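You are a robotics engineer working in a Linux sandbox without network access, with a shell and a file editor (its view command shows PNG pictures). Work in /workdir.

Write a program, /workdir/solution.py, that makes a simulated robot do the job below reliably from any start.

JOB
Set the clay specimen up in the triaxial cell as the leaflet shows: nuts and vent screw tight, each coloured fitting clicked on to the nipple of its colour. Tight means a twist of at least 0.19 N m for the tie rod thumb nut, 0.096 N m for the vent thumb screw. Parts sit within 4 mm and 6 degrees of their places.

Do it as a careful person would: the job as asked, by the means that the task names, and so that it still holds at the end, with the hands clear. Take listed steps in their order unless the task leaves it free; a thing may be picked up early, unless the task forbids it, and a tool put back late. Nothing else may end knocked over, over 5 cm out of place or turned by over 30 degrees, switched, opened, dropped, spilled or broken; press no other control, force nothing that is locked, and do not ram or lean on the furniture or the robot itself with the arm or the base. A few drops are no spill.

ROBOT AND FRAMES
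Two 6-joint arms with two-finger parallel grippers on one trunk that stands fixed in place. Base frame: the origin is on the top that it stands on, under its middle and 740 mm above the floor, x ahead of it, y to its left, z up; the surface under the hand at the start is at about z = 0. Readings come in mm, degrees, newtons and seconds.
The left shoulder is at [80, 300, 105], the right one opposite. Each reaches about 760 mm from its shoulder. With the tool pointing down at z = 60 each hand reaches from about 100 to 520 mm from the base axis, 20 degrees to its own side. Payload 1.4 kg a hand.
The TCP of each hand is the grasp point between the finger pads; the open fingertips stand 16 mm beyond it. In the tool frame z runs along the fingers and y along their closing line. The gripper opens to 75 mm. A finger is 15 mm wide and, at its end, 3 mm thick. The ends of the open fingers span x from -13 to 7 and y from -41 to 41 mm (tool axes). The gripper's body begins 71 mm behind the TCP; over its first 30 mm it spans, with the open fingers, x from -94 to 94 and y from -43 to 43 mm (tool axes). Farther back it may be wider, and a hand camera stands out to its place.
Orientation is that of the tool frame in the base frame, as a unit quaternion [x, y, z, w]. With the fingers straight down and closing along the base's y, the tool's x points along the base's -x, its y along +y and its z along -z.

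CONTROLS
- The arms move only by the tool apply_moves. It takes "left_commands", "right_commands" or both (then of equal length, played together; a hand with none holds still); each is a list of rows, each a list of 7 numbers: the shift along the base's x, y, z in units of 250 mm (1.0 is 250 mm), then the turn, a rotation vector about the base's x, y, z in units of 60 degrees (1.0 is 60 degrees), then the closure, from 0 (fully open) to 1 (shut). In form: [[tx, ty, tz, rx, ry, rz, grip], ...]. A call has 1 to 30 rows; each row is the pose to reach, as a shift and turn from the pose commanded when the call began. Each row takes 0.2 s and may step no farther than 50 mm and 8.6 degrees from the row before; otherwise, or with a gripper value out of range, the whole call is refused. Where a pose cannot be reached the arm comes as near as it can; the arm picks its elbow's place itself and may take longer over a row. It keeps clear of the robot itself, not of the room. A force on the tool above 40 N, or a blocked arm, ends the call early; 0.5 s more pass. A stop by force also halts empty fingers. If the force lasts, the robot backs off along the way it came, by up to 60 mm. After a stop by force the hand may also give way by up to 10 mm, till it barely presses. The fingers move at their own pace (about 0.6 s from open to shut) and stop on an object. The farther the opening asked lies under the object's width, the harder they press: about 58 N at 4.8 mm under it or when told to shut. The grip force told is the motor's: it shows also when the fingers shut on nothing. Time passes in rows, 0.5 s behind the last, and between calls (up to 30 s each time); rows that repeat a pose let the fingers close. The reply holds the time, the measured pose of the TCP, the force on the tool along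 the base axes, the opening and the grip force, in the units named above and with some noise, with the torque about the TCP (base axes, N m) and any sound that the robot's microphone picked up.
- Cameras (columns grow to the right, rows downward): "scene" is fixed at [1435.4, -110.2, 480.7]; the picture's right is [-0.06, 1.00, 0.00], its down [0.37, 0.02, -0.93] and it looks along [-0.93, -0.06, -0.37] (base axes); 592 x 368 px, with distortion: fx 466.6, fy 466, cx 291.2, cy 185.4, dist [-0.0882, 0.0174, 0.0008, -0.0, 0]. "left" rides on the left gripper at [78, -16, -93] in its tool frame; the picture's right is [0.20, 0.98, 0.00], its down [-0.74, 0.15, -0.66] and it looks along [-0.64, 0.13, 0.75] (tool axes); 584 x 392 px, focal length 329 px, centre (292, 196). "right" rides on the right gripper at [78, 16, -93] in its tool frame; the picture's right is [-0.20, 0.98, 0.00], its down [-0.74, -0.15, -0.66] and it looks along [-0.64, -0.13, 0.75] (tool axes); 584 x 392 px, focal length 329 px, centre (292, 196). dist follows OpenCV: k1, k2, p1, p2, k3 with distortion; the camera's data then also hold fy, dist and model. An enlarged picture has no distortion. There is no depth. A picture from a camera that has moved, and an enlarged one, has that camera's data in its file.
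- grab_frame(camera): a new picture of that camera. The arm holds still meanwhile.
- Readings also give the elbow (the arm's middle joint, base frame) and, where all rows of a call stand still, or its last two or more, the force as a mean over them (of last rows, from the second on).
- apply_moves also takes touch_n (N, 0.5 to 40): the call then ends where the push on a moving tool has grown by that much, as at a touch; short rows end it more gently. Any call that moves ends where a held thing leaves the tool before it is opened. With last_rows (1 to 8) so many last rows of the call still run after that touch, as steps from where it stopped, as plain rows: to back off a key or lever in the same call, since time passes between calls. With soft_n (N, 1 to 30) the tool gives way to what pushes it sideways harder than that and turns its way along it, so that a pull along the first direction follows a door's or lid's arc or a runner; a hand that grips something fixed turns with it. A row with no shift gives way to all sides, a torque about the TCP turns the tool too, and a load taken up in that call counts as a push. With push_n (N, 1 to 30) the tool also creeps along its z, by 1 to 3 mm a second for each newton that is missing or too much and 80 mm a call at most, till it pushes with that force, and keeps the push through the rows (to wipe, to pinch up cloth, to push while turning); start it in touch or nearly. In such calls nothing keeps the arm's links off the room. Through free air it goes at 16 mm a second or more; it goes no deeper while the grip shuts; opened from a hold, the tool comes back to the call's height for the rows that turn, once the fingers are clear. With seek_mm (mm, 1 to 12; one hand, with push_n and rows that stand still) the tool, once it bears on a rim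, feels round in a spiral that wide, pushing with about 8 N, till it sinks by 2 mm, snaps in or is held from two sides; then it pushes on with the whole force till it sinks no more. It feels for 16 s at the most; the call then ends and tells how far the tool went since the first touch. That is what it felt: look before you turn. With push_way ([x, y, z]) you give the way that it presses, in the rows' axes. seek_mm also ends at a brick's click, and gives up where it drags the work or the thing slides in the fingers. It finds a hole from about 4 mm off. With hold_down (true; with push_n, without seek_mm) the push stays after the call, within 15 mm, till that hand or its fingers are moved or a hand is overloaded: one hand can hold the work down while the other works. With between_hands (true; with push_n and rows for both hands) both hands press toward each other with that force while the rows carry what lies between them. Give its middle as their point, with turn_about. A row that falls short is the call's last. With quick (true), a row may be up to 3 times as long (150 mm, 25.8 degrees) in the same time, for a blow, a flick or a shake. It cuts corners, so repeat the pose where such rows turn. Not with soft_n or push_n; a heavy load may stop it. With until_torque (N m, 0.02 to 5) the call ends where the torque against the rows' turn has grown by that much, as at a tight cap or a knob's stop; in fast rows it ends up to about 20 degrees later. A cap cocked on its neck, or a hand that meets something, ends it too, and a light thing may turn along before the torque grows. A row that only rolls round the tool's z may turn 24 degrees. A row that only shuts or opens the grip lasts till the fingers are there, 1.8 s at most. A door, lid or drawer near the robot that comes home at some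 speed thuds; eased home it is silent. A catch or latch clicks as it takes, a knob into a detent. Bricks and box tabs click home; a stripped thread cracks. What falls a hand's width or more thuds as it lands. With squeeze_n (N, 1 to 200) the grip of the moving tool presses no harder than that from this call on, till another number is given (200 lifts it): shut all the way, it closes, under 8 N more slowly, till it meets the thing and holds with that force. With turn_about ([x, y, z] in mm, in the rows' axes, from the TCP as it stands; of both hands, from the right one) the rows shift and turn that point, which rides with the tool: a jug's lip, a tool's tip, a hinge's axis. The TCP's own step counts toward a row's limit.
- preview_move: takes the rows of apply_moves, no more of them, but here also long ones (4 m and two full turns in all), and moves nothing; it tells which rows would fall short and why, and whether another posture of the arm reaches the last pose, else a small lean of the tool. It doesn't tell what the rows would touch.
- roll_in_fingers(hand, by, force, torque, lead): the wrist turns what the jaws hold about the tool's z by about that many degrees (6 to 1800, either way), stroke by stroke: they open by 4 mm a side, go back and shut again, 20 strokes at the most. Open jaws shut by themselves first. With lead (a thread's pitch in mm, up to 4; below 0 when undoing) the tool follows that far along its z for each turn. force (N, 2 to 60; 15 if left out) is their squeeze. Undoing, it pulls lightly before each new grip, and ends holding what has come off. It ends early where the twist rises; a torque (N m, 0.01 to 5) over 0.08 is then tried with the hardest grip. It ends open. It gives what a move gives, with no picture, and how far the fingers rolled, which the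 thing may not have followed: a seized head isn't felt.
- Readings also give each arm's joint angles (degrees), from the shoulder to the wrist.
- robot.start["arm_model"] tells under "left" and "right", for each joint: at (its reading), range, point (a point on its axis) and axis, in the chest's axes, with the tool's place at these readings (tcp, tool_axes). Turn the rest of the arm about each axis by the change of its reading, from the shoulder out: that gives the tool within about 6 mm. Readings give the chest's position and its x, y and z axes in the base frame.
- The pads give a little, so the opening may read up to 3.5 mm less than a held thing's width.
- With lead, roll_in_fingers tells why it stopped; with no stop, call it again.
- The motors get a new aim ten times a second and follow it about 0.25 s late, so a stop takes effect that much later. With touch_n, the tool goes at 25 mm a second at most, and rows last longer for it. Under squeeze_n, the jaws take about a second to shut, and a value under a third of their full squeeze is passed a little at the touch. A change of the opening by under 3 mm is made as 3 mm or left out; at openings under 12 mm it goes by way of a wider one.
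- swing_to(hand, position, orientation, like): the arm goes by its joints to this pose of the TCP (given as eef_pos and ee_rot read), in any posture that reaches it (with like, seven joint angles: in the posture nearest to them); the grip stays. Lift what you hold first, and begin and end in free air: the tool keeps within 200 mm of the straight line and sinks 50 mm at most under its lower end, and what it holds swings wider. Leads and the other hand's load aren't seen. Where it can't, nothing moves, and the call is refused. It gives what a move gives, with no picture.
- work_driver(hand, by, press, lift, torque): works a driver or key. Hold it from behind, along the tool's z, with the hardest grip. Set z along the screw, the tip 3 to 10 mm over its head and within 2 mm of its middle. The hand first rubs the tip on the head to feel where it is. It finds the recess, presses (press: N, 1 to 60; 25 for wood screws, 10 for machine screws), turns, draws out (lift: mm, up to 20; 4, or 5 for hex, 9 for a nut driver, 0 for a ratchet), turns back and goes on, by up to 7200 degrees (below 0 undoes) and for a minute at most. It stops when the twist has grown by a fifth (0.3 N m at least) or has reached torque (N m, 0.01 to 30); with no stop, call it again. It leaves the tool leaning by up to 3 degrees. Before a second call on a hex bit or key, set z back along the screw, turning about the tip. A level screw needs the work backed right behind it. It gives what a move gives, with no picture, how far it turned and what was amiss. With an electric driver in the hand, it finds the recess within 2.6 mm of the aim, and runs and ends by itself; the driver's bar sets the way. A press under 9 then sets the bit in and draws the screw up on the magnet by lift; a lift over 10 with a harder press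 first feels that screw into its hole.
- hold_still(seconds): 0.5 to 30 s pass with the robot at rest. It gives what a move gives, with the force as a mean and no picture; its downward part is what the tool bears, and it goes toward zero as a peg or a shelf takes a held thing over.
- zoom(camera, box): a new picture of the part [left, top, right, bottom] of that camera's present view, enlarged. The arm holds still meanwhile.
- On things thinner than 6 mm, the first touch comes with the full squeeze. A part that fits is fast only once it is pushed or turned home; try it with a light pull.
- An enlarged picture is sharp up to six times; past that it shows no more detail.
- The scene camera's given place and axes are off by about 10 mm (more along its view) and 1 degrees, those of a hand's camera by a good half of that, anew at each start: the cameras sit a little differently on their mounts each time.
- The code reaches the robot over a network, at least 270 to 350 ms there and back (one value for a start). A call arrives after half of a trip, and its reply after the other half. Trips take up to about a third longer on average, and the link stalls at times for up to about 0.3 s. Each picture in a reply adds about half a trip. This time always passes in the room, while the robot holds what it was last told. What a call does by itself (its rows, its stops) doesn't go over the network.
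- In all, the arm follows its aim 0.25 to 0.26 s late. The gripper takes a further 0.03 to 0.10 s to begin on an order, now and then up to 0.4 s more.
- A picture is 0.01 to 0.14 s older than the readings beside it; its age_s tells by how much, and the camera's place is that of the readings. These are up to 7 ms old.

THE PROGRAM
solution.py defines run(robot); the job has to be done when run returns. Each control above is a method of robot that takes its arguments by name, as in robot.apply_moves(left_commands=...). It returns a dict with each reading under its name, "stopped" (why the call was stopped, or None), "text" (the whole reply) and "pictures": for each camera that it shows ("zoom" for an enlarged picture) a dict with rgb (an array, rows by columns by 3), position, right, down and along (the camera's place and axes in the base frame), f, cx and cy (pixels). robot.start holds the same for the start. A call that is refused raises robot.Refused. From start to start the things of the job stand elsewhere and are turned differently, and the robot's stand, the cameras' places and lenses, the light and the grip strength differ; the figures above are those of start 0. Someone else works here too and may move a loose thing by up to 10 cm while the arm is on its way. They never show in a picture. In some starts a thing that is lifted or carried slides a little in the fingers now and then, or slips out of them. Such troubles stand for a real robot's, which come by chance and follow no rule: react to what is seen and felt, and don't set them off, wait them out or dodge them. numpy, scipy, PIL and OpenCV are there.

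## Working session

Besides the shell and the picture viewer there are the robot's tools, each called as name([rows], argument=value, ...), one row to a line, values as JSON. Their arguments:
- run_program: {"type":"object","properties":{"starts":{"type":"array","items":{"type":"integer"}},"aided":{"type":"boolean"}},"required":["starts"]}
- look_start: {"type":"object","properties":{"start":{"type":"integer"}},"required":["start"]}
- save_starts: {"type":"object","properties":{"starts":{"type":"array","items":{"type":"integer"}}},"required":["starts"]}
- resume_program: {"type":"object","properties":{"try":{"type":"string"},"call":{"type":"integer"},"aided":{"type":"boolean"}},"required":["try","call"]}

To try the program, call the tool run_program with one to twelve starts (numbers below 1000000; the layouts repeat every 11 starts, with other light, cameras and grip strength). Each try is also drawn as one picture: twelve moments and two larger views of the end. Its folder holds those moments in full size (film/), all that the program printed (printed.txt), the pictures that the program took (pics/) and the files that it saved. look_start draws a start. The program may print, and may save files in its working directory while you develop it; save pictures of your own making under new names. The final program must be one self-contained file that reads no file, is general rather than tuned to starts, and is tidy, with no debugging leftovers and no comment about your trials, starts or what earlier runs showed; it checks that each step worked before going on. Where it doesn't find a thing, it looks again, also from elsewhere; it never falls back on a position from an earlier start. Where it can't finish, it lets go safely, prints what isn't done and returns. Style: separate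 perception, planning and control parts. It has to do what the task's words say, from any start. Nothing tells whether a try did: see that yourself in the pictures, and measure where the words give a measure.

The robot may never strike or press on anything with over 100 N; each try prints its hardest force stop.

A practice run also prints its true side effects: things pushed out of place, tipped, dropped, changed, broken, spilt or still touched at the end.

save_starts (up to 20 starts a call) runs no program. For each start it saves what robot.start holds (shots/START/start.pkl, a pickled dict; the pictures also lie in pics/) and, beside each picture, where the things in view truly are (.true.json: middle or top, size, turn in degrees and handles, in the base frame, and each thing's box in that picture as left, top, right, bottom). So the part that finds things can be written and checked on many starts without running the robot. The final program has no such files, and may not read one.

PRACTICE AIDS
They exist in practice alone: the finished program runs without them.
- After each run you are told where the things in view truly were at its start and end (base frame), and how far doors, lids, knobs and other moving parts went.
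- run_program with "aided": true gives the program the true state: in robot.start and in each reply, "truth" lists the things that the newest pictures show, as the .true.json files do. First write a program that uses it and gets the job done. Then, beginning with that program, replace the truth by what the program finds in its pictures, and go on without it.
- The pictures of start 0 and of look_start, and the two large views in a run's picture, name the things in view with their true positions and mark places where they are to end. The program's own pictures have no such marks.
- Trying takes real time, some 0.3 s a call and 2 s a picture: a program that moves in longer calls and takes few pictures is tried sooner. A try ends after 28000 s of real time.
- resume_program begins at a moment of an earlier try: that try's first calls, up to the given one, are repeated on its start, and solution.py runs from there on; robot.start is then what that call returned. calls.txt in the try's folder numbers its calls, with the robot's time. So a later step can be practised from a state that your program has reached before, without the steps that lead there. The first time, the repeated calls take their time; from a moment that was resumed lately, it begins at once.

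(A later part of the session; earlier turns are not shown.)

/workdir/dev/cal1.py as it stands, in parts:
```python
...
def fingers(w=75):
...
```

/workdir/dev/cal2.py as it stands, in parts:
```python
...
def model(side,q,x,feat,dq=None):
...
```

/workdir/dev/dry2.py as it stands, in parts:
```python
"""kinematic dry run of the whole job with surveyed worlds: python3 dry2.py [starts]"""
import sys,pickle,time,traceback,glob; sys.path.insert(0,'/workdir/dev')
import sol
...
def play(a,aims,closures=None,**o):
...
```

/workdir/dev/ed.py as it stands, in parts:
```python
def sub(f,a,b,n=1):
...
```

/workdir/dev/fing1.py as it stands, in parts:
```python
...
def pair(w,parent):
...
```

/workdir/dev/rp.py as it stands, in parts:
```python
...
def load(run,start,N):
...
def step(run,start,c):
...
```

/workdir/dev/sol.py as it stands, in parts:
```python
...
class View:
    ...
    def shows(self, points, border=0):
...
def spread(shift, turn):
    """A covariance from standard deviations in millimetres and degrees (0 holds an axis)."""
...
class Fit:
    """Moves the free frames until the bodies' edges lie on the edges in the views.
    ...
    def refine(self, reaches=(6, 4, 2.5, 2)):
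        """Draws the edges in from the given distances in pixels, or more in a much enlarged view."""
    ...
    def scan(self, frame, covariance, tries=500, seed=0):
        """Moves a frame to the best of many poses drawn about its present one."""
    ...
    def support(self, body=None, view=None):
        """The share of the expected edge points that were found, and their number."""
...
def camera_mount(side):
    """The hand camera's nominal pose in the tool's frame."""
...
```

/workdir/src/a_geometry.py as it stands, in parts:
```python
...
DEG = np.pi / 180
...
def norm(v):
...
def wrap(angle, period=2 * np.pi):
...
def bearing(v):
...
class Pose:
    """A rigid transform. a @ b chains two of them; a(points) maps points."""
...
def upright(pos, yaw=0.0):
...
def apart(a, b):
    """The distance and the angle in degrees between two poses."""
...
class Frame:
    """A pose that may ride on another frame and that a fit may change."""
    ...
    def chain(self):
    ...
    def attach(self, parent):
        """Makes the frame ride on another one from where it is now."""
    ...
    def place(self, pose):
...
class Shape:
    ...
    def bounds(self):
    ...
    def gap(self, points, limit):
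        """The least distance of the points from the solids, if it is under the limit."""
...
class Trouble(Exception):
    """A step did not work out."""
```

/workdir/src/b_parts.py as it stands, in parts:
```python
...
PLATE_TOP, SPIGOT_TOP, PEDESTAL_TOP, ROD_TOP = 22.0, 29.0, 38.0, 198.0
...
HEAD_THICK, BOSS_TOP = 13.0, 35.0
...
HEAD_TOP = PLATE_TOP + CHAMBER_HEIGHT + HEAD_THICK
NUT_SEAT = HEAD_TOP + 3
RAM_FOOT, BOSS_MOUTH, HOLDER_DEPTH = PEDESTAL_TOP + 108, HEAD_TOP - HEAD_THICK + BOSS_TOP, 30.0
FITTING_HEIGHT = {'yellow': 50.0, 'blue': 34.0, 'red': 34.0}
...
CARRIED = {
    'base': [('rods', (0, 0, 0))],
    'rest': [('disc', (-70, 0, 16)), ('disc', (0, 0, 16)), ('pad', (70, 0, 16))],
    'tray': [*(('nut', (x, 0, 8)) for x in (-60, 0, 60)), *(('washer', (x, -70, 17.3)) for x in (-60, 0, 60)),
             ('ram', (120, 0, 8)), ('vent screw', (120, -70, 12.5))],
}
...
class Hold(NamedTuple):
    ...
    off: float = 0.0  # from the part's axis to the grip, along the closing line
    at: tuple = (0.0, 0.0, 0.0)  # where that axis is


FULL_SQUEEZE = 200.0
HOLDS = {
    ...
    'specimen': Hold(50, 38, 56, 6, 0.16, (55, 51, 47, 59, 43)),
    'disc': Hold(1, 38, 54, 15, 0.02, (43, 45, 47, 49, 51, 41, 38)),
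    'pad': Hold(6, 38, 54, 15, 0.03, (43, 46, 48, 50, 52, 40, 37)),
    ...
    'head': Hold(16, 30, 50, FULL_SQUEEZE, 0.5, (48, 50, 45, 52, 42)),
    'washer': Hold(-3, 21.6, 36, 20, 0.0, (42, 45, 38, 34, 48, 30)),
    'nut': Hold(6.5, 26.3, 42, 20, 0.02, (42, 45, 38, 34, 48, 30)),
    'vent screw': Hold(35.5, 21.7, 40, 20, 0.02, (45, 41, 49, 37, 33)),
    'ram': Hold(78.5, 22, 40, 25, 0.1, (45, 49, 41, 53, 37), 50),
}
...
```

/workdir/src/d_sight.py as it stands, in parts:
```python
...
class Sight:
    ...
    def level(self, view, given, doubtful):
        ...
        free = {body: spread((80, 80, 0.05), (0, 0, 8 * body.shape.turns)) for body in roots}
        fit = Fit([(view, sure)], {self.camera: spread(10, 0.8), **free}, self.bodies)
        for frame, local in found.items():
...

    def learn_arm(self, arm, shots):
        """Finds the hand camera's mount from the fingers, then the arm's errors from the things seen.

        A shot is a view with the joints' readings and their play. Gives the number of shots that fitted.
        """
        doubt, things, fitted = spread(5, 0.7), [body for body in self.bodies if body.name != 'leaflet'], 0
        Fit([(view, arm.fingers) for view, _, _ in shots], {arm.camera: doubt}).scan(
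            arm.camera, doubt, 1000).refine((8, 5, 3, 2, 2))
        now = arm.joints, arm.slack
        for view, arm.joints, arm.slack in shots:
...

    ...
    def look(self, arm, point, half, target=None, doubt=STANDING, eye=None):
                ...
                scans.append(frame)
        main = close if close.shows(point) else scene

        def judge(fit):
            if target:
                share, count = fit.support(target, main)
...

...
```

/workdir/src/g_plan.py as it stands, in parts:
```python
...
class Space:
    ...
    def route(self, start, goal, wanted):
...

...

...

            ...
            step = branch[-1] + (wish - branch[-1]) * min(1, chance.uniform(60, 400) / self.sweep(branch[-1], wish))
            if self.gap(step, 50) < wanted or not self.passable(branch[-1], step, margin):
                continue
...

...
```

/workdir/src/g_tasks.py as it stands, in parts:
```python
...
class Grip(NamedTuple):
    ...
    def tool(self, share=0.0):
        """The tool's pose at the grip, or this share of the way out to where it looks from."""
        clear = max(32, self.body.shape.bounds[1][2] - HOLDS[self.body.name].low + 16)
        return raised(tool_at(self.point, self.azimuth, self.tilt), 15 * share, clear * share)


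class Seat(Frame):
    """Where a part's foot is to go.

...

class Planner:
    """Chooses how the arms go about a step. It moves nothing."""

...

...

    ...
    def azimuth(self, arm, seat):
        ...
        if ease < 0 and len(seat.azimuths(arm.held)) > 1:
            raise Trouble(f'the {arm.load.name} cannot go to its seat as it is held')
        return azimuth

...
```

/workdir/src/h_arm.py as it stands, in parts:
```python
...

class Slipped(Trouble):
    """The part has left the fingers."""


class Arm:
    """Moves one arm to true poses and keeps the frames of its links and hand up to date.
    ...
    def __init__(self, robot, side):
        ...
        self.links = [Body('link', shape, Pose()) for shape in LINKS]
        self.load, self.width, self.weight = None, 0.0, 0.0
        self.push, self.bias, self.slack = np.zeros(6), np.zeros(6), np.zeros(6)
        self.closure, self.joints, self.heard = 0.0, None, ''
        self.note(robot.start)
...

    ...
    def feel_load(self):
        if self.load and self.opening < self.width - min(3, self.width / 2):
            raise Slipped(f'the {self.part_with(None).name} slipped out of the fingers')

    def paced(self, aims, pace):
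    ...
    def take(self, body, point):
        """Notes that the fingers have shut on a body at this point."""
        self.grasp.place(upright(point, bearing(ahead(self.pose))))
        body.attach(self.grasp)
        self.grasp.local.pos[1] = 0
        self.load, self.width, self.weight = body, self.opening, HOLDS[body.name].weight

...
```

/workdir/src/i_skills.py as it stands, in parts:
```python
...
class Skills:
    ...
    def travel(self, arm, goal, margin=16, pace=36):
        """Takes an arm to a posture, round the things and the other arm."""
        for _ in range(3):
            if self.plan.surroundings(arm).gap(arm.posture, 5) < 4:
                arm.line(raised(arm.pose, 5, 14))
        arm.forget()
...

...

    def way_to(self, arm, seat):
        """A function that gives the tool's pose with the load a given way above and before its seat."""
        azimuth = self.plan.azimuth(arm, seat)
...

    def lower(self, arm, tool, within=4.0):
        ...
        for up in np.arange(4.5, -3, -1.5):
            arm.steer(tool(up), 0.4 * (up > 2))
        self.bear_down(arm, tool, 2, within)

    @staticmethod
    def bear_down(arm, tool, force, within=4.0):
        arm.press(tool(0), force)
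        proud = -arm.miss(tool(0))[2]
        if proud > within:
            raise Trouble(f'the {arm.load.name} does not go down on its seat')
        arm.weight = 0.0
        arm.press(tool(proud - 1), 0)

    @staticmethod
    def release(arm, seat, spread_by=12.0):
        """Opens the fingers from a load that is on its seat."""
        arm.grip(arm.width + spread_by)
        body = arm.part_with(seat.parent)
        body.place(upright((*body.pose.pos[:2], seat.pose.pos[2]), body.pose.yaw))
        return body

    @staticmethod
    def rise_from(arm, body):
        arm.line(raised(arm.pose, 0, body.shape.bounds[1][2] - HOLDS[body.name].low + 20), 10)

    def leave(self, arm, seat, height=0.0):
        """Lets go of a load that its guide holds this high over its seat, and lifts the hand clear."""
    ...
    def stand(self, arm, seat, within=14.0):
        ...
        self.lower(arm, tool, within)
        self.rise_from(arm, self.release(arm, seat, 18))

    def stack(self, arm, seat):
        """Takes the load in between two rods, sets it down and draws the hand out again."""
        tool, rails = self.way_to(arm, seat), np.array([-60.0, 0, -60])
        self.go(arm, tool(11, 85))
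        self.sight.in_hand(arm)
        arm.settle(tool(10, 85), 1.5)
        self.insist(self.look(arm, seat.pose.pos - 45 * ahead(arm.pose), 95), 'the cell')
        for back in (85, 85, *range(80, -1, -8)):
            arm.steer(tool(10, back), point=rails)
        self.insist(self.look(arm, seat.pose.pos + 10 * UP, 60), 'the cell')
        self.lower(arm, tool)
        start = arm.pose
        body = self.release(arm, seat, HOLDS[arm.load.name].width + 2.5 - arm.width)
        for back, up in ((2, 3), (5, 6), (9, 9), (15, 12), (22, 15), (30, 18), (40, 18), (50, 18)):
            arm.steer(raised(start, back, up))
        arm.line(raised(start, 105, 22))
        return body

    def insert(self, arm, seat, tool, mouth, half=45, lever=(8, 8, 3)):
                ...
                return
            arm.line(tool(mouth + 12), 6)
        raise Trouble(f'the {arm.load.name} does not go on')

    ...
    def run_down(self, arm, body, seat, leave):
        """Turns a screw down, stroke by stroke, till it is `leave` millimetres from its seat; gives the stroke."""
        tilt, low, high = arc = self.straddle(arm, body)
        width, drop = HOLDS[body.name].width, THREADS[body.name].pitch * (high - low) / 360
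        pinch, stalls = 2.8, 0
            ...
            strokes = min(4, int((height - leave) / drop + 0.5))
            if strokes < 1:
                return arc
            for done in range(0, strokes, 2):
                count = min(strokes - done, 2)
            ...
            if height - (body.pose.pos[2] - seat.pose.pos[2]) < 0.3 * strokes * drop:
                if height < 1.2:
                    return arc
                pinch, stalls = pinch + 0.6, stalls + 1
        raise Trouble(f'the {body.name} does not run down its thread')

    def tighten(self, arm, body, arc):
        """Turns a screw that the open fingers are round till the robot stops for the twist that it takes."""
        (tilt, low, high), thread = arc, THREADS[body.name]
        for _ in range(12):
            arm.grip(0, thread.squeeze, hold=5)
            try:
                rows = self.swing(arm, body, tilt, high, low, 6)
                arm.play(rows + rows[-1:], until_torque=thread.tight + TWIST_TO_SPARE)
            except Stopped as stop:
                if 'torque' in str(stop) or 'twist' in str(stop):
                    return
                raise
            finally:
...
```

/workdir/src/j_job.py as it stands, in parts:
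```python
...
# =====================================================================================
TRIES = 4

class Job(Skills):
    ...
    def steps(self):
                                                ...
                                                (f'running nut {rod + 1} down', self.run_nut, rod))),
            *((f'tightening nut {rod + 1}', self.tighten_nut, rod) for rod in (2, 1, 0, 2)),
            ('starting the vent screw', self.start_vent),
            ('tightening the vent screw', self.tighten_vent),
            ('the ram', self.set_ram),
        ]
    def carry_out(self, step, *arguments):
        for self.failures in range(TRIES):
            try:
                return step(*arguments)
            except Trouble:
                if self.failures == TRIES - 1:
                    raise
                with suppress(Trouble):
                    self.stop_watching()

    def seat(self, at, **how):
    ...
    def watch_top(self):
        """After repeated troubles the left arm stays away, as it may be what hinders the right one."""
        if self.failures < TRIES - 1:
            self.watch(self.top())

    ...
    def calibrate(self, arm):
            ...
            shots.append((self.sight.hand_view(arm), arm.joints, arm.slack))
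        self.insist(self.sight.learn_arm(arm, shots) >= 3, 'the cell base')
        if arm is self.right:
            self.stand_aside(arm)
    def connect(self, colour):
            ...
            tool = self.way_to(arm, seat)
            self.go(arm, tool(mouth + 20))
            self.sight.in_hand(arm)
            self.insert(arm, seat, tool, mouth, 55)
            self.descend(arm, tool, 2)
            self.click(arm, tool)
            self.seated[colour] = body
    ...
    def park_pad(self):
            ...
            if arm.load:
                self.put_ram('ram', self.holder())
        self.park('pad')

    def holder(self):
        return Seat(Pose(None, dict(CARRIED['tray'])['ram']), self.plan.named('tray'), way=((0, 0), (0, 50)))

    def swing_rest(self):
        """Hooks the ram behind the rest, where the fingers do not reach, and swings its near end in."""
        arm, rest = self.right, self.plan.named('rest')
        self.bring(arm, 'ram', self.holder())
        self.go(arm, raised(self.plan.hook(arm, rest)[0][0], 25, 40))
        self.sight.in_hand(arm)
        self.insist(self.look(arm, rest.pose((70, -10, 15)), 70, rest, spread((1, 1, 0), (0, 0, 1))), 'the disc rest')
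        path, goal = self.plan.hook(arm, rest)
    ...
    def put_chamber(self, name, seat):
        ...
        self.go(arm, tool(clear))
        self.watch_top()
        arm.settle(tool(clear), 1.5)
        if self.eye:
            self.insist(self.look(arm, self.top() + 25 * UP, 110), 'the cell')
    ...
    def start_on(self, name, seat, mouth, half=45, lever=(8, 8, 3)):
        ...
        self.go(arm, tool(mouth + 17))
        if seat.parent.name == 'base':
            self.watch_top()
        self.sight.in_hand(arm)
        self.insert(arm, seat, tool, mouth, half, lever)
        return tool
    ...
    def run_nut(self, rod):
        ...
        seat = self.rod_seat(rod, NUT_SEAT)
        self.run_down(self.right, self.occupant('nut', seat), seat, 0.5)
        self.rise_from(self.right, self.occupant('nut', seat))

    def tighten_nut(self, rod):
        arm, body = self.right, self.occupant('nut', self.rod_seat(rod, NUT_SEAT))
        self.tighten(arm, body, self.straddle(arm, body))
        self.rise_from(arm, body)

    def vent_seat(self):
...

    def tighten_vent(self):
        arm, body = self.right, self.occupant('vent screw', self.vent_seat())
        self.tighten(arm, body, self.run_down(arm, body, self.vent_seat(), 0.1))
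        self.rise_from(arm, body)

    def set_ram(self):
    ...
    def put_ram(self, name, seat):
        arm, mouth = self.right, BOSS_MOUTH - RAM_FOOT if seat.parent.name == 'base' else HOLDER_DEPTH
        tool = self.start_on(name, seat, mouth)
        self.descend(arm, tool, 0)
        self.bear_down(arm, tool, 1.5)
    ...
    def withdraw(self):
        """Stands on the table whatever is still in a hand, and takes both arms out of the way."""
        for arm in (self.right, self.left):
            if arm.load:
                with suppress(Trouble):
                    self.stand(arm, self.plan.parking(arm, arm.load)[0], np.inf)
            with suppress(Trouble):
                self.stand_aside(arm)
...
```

View /workdir/v/a.png

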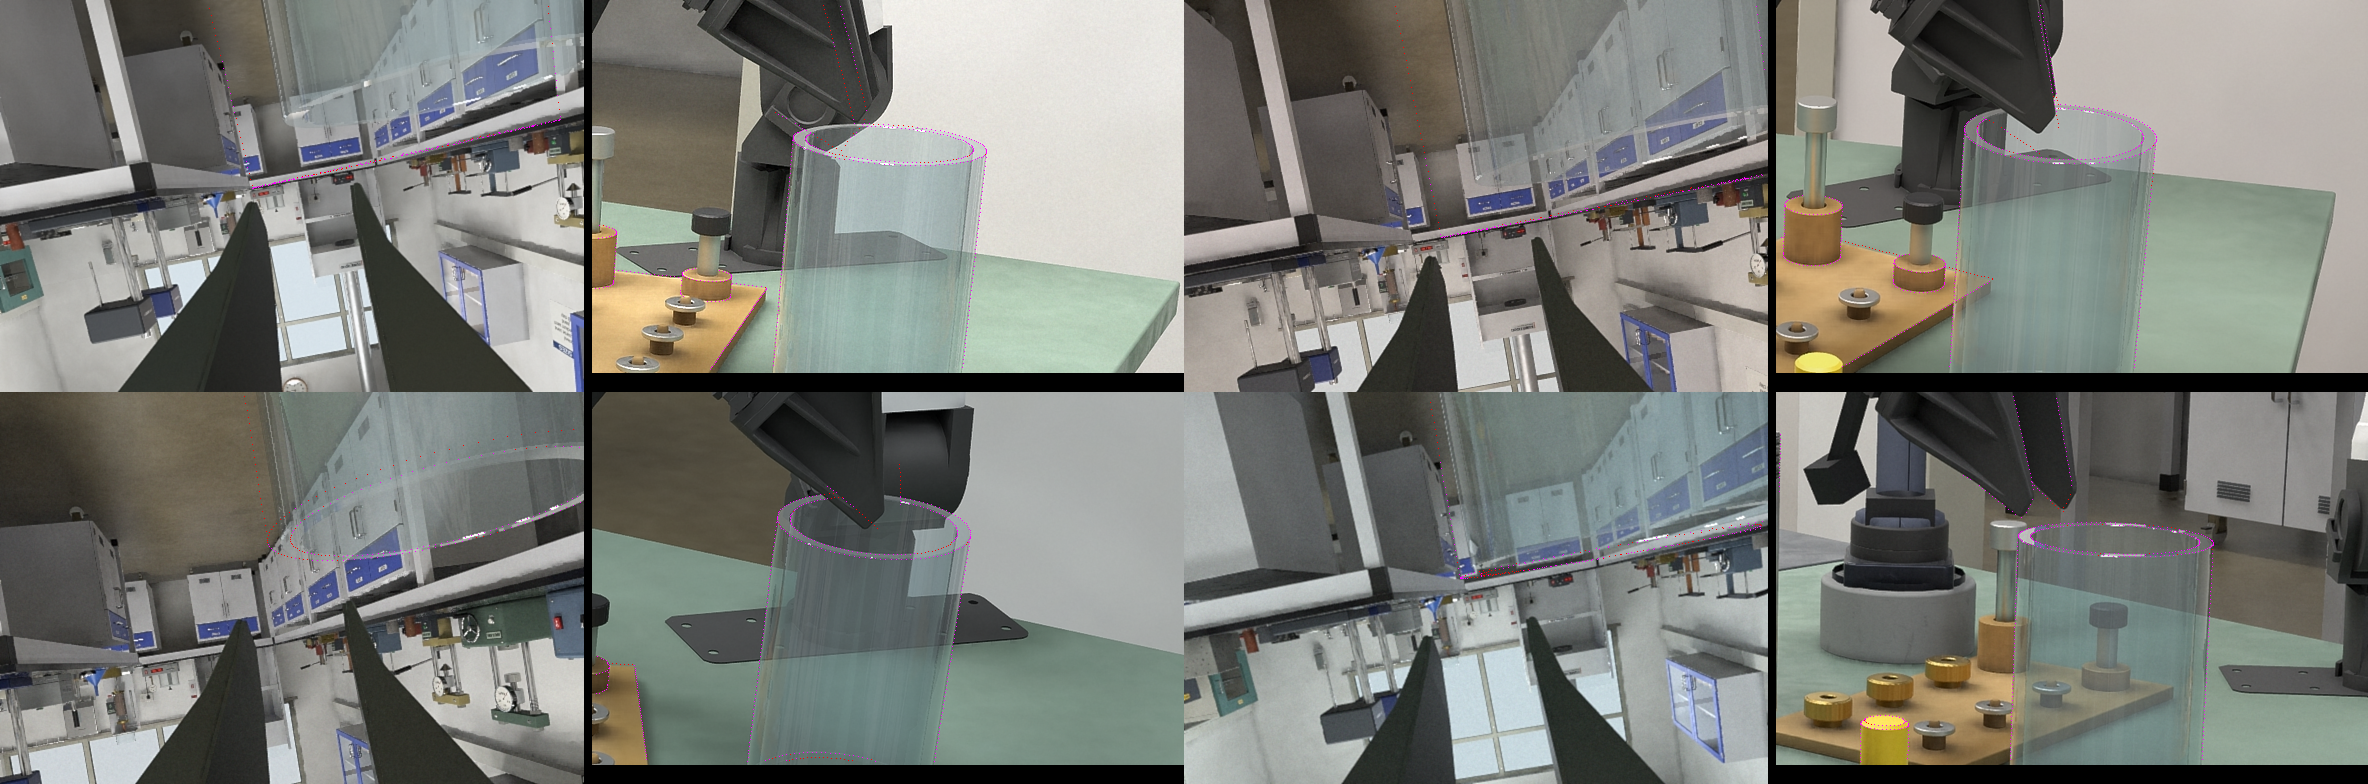

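```bash
cd /workdir && cat > /tmp/e.py <<'E'
import sys; sys.path.insert(0,'/workdir/dev')
from ed import sub
# perception
sub('d_sight.py','''    def learn_arm(self, arm, shots):
        """Finds the hand camera's mount from the fingers, then the arm's errors from the things seen.

        A shot is a view with the joints' readings and their play. Gives the number of shots that fitted.
        """
        doubt, things, fitted = spread(5, 0.7), [body for body in self.bodies if body.name != 'leaflet'], 0
        Fit([(view, arm.fingers) for view, _, _ in shots], {arm.camera: doubt}).scan(
            arm.camera, doubt, 1000).refine((8, 5, 3, 2, 2))
''','''    @staticmethod
    def learn_mount(arm, views):
        """Finds from the fingers how the hand's camera sits on its mount; tells whether they fitted."""
        given, found = camera_mount(arm.side), []
        for seed, along in enumerate((0, 12, -12, 24, -24, 6, -6, 18, -18, 32, -32)):
            arm.camera.local = given
            fit = Fit([(view, arm.fingers) for view in views], {arm.camera: spread((5, 5, 11), 0.7)})
            arm.camera.local = given @ Pose(None, (0, 0, along))
            fit.scan(arm.camera, spread(5 + seed / 3, 0.7), 1000, seed).refine((8, 5, 3, 2, 2))
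            found.append((fit.support()[0], arm.camera.local))
            if found[-1][0] > 0.85:
                break
        support, arm.camera.local = max(found, key=lambda pair: pair[0])
        return support > 0.68

    def learn_arm(self, arm, shots):
        """Finds the arm's errors from the things seen, and gives the number of shots that fitted.

        A shot is a view with the joints' readings and their play.
        """
        things, fitted = [body for body in self.bodies if body.name != 'leaflet'], 0
''')
sub('d_sight.py','{self.camera: spread(10, 0.8), **free}','{self.camera: spread((10, 10, 16), 0.8), **free}')
sub('d_sight.py','''        main = close if close.shows(point) else scene

        def judge(fit):
''','''        main, height = close if close.shows(point) else scene, arm.pose.pos[2]

        def judge(fit):
            if abs(arm.pose.pos[2] - height) > 8:
                return 0.0
''')
# parts
sub('b_parts.py',"""    at: tuple = (0.0, 0.0, 0.0)  # where that axis is
""","""    at: tuple = (0.0, 0.0, 0.0)  # where that axis is
    depth: float = 0.0           # by which the part is in or on its holder at first
""")
sub('b_parts.py',"'disc': Hold(1, 38","'disc': Hold(2.2, 38")
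sub('b_parts.py',"Hold(-3, 21.6, 36, 20, 0.0, (42, 45, 38, 34, 48, 30))","Hold(-3, 21.6, 36, 20, 0.0, (42, 45, 38, 34, 48, 30), depth=6)")
sub('b_parts.py',"Hold(35.5, 21.7, 40, 20, 0.02, (45, 41, 49, 37, 33))","Hold(35.5, 20.5, 40, 20, 0.02, (45, 41, 49, 37, 33), depth=7.2)")
sub('b_parts.py',"(45, 49, 41, 53, 37), 50)","(45, 49, 41, 53, 37), 50, depth=30)")
sub('b_parts.py',"RAM_FOOT, BOSS_MOUTH, HOLDER_DEPTH = PEDESTAL_TOP + 108, HEAD_TOP - HEAD_THICK + BOSS_TOP, 30.0","RAM_FOOT, BOSS_MOUTH = PEDESTAL_TOP + 108, HEAD_TOP - HEAD_THICK + BOSS_TOP")
# planning
sub('g_plan.py',"if self.gap(step, 50) < wanted or not self.passable(branch[-1], step, margin):",
 "too_high = self.model.chain(step)[0].pos[2] > 500\n            if too_high or self.gap(step, 50) < wanted or not self.passable(branch[-1], step, margin):")
sub('g_tasks.py','''        """The tool's pose at the grip, or this share of the way out to where it looks from."""
        clear = max(32, self.body.shape.bounds[1][2] - HOLDS[self.body.name].low + 16)
''','''        """The tool's pose at the grip, or this share of the way out to where it looks from.

        A glass rim is looked at from higher up, as it is taken for a line of the room when it is seen edge on.
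        """
        shape = self.body.shape
        clear = max(32 if shape.opaque else 58, shape.bounds[1][2] - HOLDS[self.body.name].low + 16)
''')
sub('g_tasks.py',"raise Trouble(f'the {arm.load.name} cannot go to its seat as it is held')","raise BadHold(f'the {arm.load.name} cannot go to its seat as it is held')")
sub('g_tasks.py','''class Planner:
''','''class BadHold(Trouble):
    """The load has to be put down and gripped anew."""


class Planner:
''')
# arm
sub('h_arm.py','''class Slipped(Trouble):
    """The part has left the fingers."""


''','')
sub('h_arm.py','''        self.load, self.width, self.weight = None, 0.0, 0.0
        self.push''','''        self.load, self.width, self.weight = None, 0.0, 0.0
        self.origin, self.first_grasp = None, None
        self.push''')
sub('h_arm.py','''        if self.load and self.opening < self.width - min(3, self.width / 2):
            raise Slipped(f'the {self.part_with(None).name} slipped out of the fingers')
''','''        """A load that has slipped out is expected where it was taken from, or else on the table under the hand."""
        if self.load and self.opening < self.width - min(3, self.width / 2):
            below = upright(self.load.pose.pos * (1, 1, 0), self.load.pose.yaw)
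            fallen = self.origin if norm((below.pos - self.origin.pose.pos)[:2]) < 30 else Frame(below)
            body = self.part_with(fallen.parent)
            body.place(fallen.pose)
            raise Trouble(f'the {body.name} slipped out of the fingers')
''')
sub('h_arm.py','''        self.grasp.place(upright(point, bearing(ahead(self.pose))))
        body.attach(self.grasp)
        self.grasp.local.pos[1] = 0
''','''        self.origin = Seat(body.local, body.parent, way=((0, 0), (0, HOLDS[body.name].depth + 24)))
        self.grasp.place(upright(point, bearing(ahead(self.pose))))
        body.attach(self.grasp)
        self.grasp.local.pos[1] = 0
        self.first_grasp = self.grasp.local
''')
# skills
sub('i_skills.py','''        for _ in range(3):
            if self.plan.surroundings(arm).gap(arm.posture, 5) < 4:
''','''        for _ in range(3):
            if self.plan.surroundings(arm).gap(arm.posture, 10) < (4 if arm.load else 9):
''')
sub('i_skills.py','''hold=1)
                    self.sight.in_hand(arm)
                return goal
''','''hold=1)
                    self.check_hold(arm)
                return goal
''')
sub('i_skills.py','''    def way_to(self, arm, seat):
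''','''    def check_hold(self, arm):
        """Looks how the load lies in the fingers."""
        self.sight.in_hand(arm)
        shift, turn = apart(arm.grasp.local, arm.first_grasp)
        if shift > 10 or turn > 20:
            raise BadHold(f'the {arm.load.name} has slid far in the fingers')

    def way_to(self, arm, seat):
''')
sub('i_skills.py','''            arm.steer(tool(up), 0.4 * (up > 2))
        self.bear_down(arm, tool, 2, within)

    @staticmethod
    def bear_down(arm, tool, force, within=4.0):
        arm.press(tool(0), force)
        proud = -arm.miss(tool(0))[2]
        if proud > within:
''','''            arm.steer(tool(up), 0.4 * (up > 2))
            if up < 2 and arm.miss(tool(up))[2] < -2.5:
                break
        self.bear_down(arm, tool, 1.5, within)

    @staticmethod
    def bear_down(arm, tool, force, within=4.0):
        """Presses the load on to its seat. Fingertips that reach below it may land there first."""
        arm.press(tool(max(-arm.miss(tool(0))[2] - 1.5, 0)), force)
        proud = -arm.miss(tool(0))[2]
        if proud > within + max(arm.load.pose.pos[2] - arm.pose(CORNER)[2], 0):
''')
sub('i_skills.py','''        arm.grip(arm.width + spread_by)
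        body = arm.part_with(seat.parent)
        body.place(upright((*body.pose.pos[:2], seat.pose.pos[2]), body.pose.yaw))
''','''        body = arm.part_with(seat.parent)
        body.place(upright((*body.pose.pos[:2], seat.pose.pos[2]), body.pose.yaw))
        arm.grip(arm.width + spread_by)
''')
sub('i_skills.py','''        self.rise_from(arm, self.release(arm, seat, 18))

''','''        self.rise_from(arm, self.release(arm, seat, 18))

    def put_back(self, arm):
        """Takes the load back to where it came from. One that needs no holder may go to a free place instead."""
        depth = HOLDS[arm.load.name].depth
        if depth:
            tool = self.way_to(arm, arm.origin)
            self.go(arm, tool(depth + 17))
            self.sight.in_hand(arm)
            self.insert(arm, arm.origin, tool, depth)
            self.descend(arm, tool, 0)
            self.bear_down(arm, tool, 1.5)
            self.leave(arm, arm.origin)
        else:
            for seat in (arm.origin, *self.plan.parking(arm, arm.load, 2)):
                if arm.load:
                    with suppress(Trouble):
                        self.stand(arm, seat)

''')
sub('i_skills.py','''        self.go(arm, tool(11, 85))
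        self.sight.in_hand(arm)
''','''        self.go(arm, tool(11, 85))
        self.check_hold(arm)
''')
sub('i_skills.py','''            arm.line(tool(mouth + 12), 6)
        raise''','''            arm.line(tool(mouth + 12), 6, hold=2)
            if arm.load.name in THREADS and arm.miss(tool(mouth + 12))[2] > 8:
                return  # its thread holds it
        raise''')
sub('i_skills.py','''        """Turns a screw that the open fingers are round till the robot stops for the twist that it takes."""
        (tilt, low, high), thread = arc, THREADS[body.name]
        for _ in range(12):
''','''        """Turns a screw that the open fingers are round till the robot stops for the twist that it takes.

        Tells whether it was tight from the first.
        """
        (tilt, low, high), thread = arc, THREADS[body.name]
        for stroke in range(12):
''')
sub('i_skills.py','''                if 'torque' in str(stop) or 'twist' in str(stop):
                    return
''','''                if 'torque' in str(stop):
                    return stroke == 0 and abs(wrap(bearing(ahead(arm.pose)) - high * DEG)) < 20 * DEG
''')
# job
sub('j_job.py','TRIES = 4','TRIES = 6')
sub('j_job.py',"""            *((f'tightening nut {rod + 1}', self.tighten_nut, rod) for rod in (2, 1, 0, 2)),
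""","""            ('tightening the nuts', self.tighten_nuts),
""")
sub('j_job.py',"""            ('tightening the vent screw', self.tighten_vent),
""","""            ('running the vent screw down', self.run_vent),
            ('tightening the vent screw', self.tighten_vent),
""")
sub('j_job.py','''        for self.failures in range(TRIES):
            try:
                return step(*arguments)
            except Trouble:
                if self.failures == TRIES - 1:
                    raise
                with suppress(Trouble):
                    self.stop_watching()
''','''        """Tries a step till it works; after every second trouble with a new grip."""
        for self.failures in range(TRIES):
            try:
                return step(*arguments)
            except Trouble as trouble:
                if self.failures == TRIES - 1:
                    raise
                with suppress(Trouble):
                    self.stop_watching()
                    for arm in (self.right, self.left):
                        if arm.load and (self.failures % 2 or isinstance(trouble, BadHold)):
                            self.put_back(arm)
''')
sub('j_job.py',"        if self.failures < TRIES - 1:\n            self.watch","        if self.failures % 3 < 2:\n            self.watch")
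sub('j_job.py','''        self.insist(self.sight.learn_arm(arm, shots) >= 3, 'the cell base')
''','''        self.insist(self.sight.learn_mount(arm, [view for view, _, _ in shots]), 'a finger')
        self.insist(self.sight.learn_arm(arm, shots) >= 4, 'the cell base')
''')
sub('j_job.py','''            self.go(arm, tool(mouth + 20))
            self.sight.in_hand(arm)
''','''            self.go(arm, tool(mouth + 20))
            self.check_hold(arm)
''')
sub('j_job.py','''                self.put_ram('ram', self.holder())
        self.park('pad')

    def holder(self):
        return Seat(Pose(None, dict(CARRIED['tray'])['ram']), self.plan.named('tray'), way=((0, 0), (0, 50)))
''','''                self.put_back(arm)
        self.park('pad')
''')
sub('j_job.py','''        arm, rest = self.right, self.plan.named('rest')
        self.bring(arm, 'ram', self.holder())
        self.go(arm, raised(self.plan.hook(arm, rest)[0][0], 25, 40))
        self.sight.in_hand(arm)
''','''        arm, rest = self.right, self.plan.named('rest')
        self.bring(arm, 'ram', Seat(self.plan.named('ram').pose))
        self.go(arm, raised(self.plan.hook(arm, rest)[0][0], 25, 40))
        self.check_hold(arm)
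''')
sub('j_job.py','''        if seat.parent.name == 'base':
            self.watch_top()
        self.sight.in_hand(arm)
''','''        self.watch_top()
        self.check_hold(arm)
''')
sub('j_job.py','''    def tighten_nut(self, rod):
        arm, body = self.right, self.occupant('nut', self.rod_seat(rod, NUT_SEAT))
        self.tighten(arm, body, self.straddle(arm, body))
        self.rise_from(arm, body)
''','''    def tighten_all(self, screws):
        """Goes round the screws until each is found tight at the first turn."""
        for _ in range(4):
            tight = []
            for body in screws:
                tight.append(self.tighten(self.right, body, self.straddle(self.right, body)))
                self.rise_from(self.right, body)
            if all(tight):
                return
        raise Trouble(f'the {screws[0].name} does not stay tight')

    def tighten_nuts(self):
        self.tighten_all([self.occupant('nut', self.rod_seat(rod, NUT_SEAT)) for rod in (2, 1, 0)])
''')
sub('j_job.py','''    def tighten_vent(self):
        arm, body = self.right, self.occupant('vent screw', self.vent_seat())
        self.tighten(arm, body, self.run_down(arm, body, self.vent_seat(), 0.1))
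        self.rise_from(arm, body)
''','''    def run_vent(self):
        self.run_down(self.right, self.plan.named('vent screw'), self.vent_seat(), 0.1)

    def tighten_vent(self):
        self.tighten_all([self.plan.named('vent screw')])
''')
sub('j_job.py','''        self.run_down(self.right, self.occupant('nut', seat), seat, 0.5)
        self.rise_from(self.right, self.occupant('nut', seat))
''','''        self.run_down(self.right, self.occupant('nut', seat), seat, 0.5)
''')
sub('j_job.py','''        arm, mouth = self.right, BOSS_MOUTH - RAM_FOOT if seat.parent.name == 'base' else HOLDER_DEPTH
        tool = self.start_on(name, seat, mouth)
''','''        arm, tool = self.right, self.start_on(name, seat, BOSS_MOUTH - RAM_FOOT)
''')
sub('j_job.py','''        """Stands on the table whatever is still in a hand, and takes both arms out of the way."""
        for arm in (self.right, self.left):
            if arm.load:
                with suppress(Trouble):
                    self.stand(arm, self.plan.parking(arm, arm.load)[0], np.inf)
''','''        """Puts down whatever is still in a hand, and takes both arms out of the way."""
        for arm in (self.right, self.left):
            with suppress(Trouble):
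                if arm.load:
                    self.put_back(arm)
            with suppress(Trouble):
                if arm.load:
                    self.stand(arm, self.plan.parking(arm, arm.load)[0], np.inf)
''')
sub('i_skills.py','''till it is `leave` millimetres from its seat; gives the stroke."""
        tilt, low, high = arc = self.straddle(arm, body)
''','''till it is `leave` millimetres from its seat."""
        tilt, low, high = self.straddle(arm, body)
''')
sub('i_skills.py','''            if strokes < 1:
                return arc
''','''            if strokes < 1:
                return self.rise_from(arm, body)
''')
sub('i_skills.py','''                if height < 1.2:
                    return arc
''','''                if height < 1.2:
                    return self.rise_from(arm, body)
''')
sub('i_skills.py','''    def tighten(self, arm, body, arc):
        """Turns a screw that the open fingers are round till the robot stops for the twist that it takes.

        Tells whether it was tight from the first.
        """
        (tilt, low, high), thread = arc, THREADS[body.name]
''','''    def tighten(self, arm, body):
        """Turns a screw till the robot stops for the twist that it takes; tells whether it was tight from the first."""
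        (tilt, low, high), thread = self.straddle(arm, body), THREADS[body.name]
''')
sub('j_job.py',"self.tighten(self.right, body, self.straddle(self.right, body))","self.tighten(self.right, body)")
E
python3 /tmp/e.py && python3 dev/build.py && cat dev/dry2.py | head -90; grep -n "class Frame" -A45 src/a_geometry.py; grep -n "def apart" -A5 src/a_geometry.py
```

```text
"""kinematic dry run of the whole job with surveyed worlds: python3 dry2.py [starts]"""
import sys,pickle,time,traceback,glob; sys.path.insert(0,'/workdir/dev')
import sol
from sol import *
np.set_printoptions(precision=1,suppress=True,linewidth=170)
M=pickle.load(open('/workdir/dev/models.pkl','rb'))
class Rb:
    class Refused(Exception): pass
    def __init__(s,st): s.start=pickle.load(open(f'/workdir/shots/{st%11}/start.pkl','rb')); s.t=0; s.calls=0
J=None; V='-v' in sys.argv
def play(a,aims,closures=None,**o):
    if not len(aims): return
    k=3 if o.get('quick') else 1; P=[tool_pose(a.side,q) for q in [a.aim]+list(aims)]
    for p,q in zip(P,P[1:]):
        d,t=apart(p,q); assert d<=50*k and t<=8.6*k,('row',d,t)
    if closures: a.closure=closures[-1]
    a.aim=aims[-1]; a.robot.t+=len(aims)*.2+.9; a.robot.calls+=1
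    a.joints=a.model.reading(a.wanted,a.weight,a.push); a.opening=75*(1-a.closure)
    if a.opening<1: a.opening=a.width if a.load else HOLDS[J.tgt.name].width-1.5
    if 'until_torque' in o: a.locate(); raise Stopped('torque')
    a.heard='snap'; a.torque=np.array([0,0,.3]); a.locate()
Arm.play=play; Arm.pause=lambda a,s:None; Arm.resync=lambda a:None
for n in('look','in_hand','place_hand'): setattr(Sight,n,lambda *a,**k:True)
def find_again(s,a,b): raise Trouble('find_again '+b.name)
Skills.find_again=find_again
def wrap_(cls,name,show):
    f=getattr(cls,name)
    def g(s,*a,**k):
        r=f(s,*a,**k); show(s,a,r); return r
    setattr(cls,name,g)
OUT=[]
def gs(r): return 'NONE' if r[1] is None else f'{r[0]:.2f} az{r[1].azimuth:.0f} t{r[1].tilt}'+(f' s{r[1].side}' if r[1].side else '')
wrap_(Planner,'grip',lambda s,a,r:OUT.append(gs(r)+(f' @{r[2].pose.pos[:2].round()}' if r[2] and not r[2].parent else '')))
wrap_(Planner,'slide',lambda s,a,r:OUT.append(gs(r)+(f' {a[1].pose.pos[:2].round()},{a[1].pose.yaw/DEG:.0f}->{r[2].pos[:2].round()},{r[2].yaw/DEG:.0f}' if r[2] else '')))
wrap_(Planner,'azimuth',lambda s,a,r:OUT.append(f'->az{r:.0f}'))
wrap_(Planner,'arc',lambda s,a,r:OUT.append(f'arc{r and tuple(map(int,r))}'))
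wrap_(Planner,'side_view',lambda s,a,r:OUT.append('EYE'+('none' if r is None else str(a[0].model.chain(r)[0].pos.round()) if V else '')))
wrap_(Planner,'hook',lambda s,a,r:OUT.append(f'hook{len(r[0])} tilt{np.arccos(-r[0][0].axis[2])/DEG:.0f} {r[1].pos[:2].round()},{r[1].yaw/DEG:.0f}'))
wrap_(Skills,'stand_aside',lambda s,a,r:OUT.append('aside'))
co=Skills.close_on
def close_on(s,a,g): s.tgt=g.body; return co(s,a,g)
Skills.close_on=close_on
st=Skills.straddle
def straddle(s,a,b): s.tgt=b; return st(s,a,b)
Skills.straddle=straddle
def setup(s):
    global J
    rb=Rb(s); J=Job(rb); W,cam,_=pickle.load(open(f'/workdir/dev/sw{s}.pkl','rb'))
    for b in W: b.shape=SHAPES[b.name]
    J.sight.bodies+=W+[Body('rods',SHAPES['rods'],Pose(),next(b for b in W if b.name=='base'))]
    for a in(J.left,J.right): a.model,a.camera.local=M[s,a.side]; a.locate(); a.wanted=a.posture
    J.plan.mark_table(); J.rest_home=J.plan.named('rest').pose; J.stand_aside(J.right); OUT.clear(); return J
if __name__=='__main__':
  for s in [int(x) for x in sys.argv[1:] if x[0]!='-'] or range(11,22):
    J=setup(s); T=time.process_time(); print('== layout',s%11)
    for name,*step in J.steps()[1:]:
        t=time.process_time(); OUT.clear(); err=''
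        try: step[0](*step[1:])
        except Trouble as e: err='!!! '+str(e)+' '+'>'.join(f'{f.name}' for f in traceback.extract_tb(e.__traceback__)[1:])
        except Exception: traceback.print_exc(); err='!!! crash'
        if V or err or '-p' in sys.argv: print(f'  {name}: {time.process_time()-t:.0f}s',*OUT,err,flush=True)
        if err: break
    else: J.withdraw()
    print('  cpu',round(time.process_time()-T),'sim',round(J.right.robot.t),'calls',J.right.robot.calls,flush=True)
138:class Frame:
139-    """A pose that may ride on another frame and that a fit may change."""
140-
141-    def __init__(self, local, parent=None):
142-        self.local, self.parent = local, parent
143-
144-    @property
145-    def pose(self):
146-        return self.local if self.parent is None else self.parent.pose @ self.local
147-
148-    def chain(self):
149-        return [self] + (self.parent.chain() if self.parent else [])
150-
151-    def attach(self, parent):
152-        """Makes the frame ride on another one from where it is now."""
153-        self.local = self.pose if parent is None else parent.pose.inverse() @ self.pose
154-        self.parent = parent
155-
156-    def place(self, pose):
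157-        self.local = pose if self.parent is None else self.parent.pose.inverse() @ pose
158-
159-
160-class Shape:
161-    """Upright cylinders and convex blocks, with the edges that they show in a picture."""
162-
163-    def __init__(self, opaque=True, turns=False):
164-        self.opaque = opaque
165-        self.turns = turns  # whether a turn about the vertical shows
166-        self.drums = []   # cylinders: x, y, radius, foot, top, bore
167-        self.blocks = []  # convex solids: rows of plane equations
168-        self.rims = []    # level circles: x, y, radius, height
169-        self.walls = []   # outlines of cylinders: x, y, radius, foot, top
170-        self.lines = []   # straight edges: both ends
171-        self.corners = []  # the blocks' corner points
172-        self.patches = []  # a colour and points that show it
173-
174-    def paint(self, colour, points):
175-        self.patches.append((colour, np.array(points, float)))
176-        return self
177-
178-    def drum(self, radius, foot, top, at=(0, 0), rims=(True, True), bore=0.0, outline=True):
179-        self.drums.append((*at, radius, foot, top, bore))
180-        if outline:
181-            self.walls.append((*at, radius, foot, top))
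182-        for height, shown in zip((foot, top), rims):
183-            if shown:
133:def apart(a, b):
134-    """The distance and the angle in degrees between two poses."""
135-    return norm(a.pos - b.pos), norm(turn_of(a.rot @ b.rot.T)) / DEG
136-
137-
138-class Frame:
```

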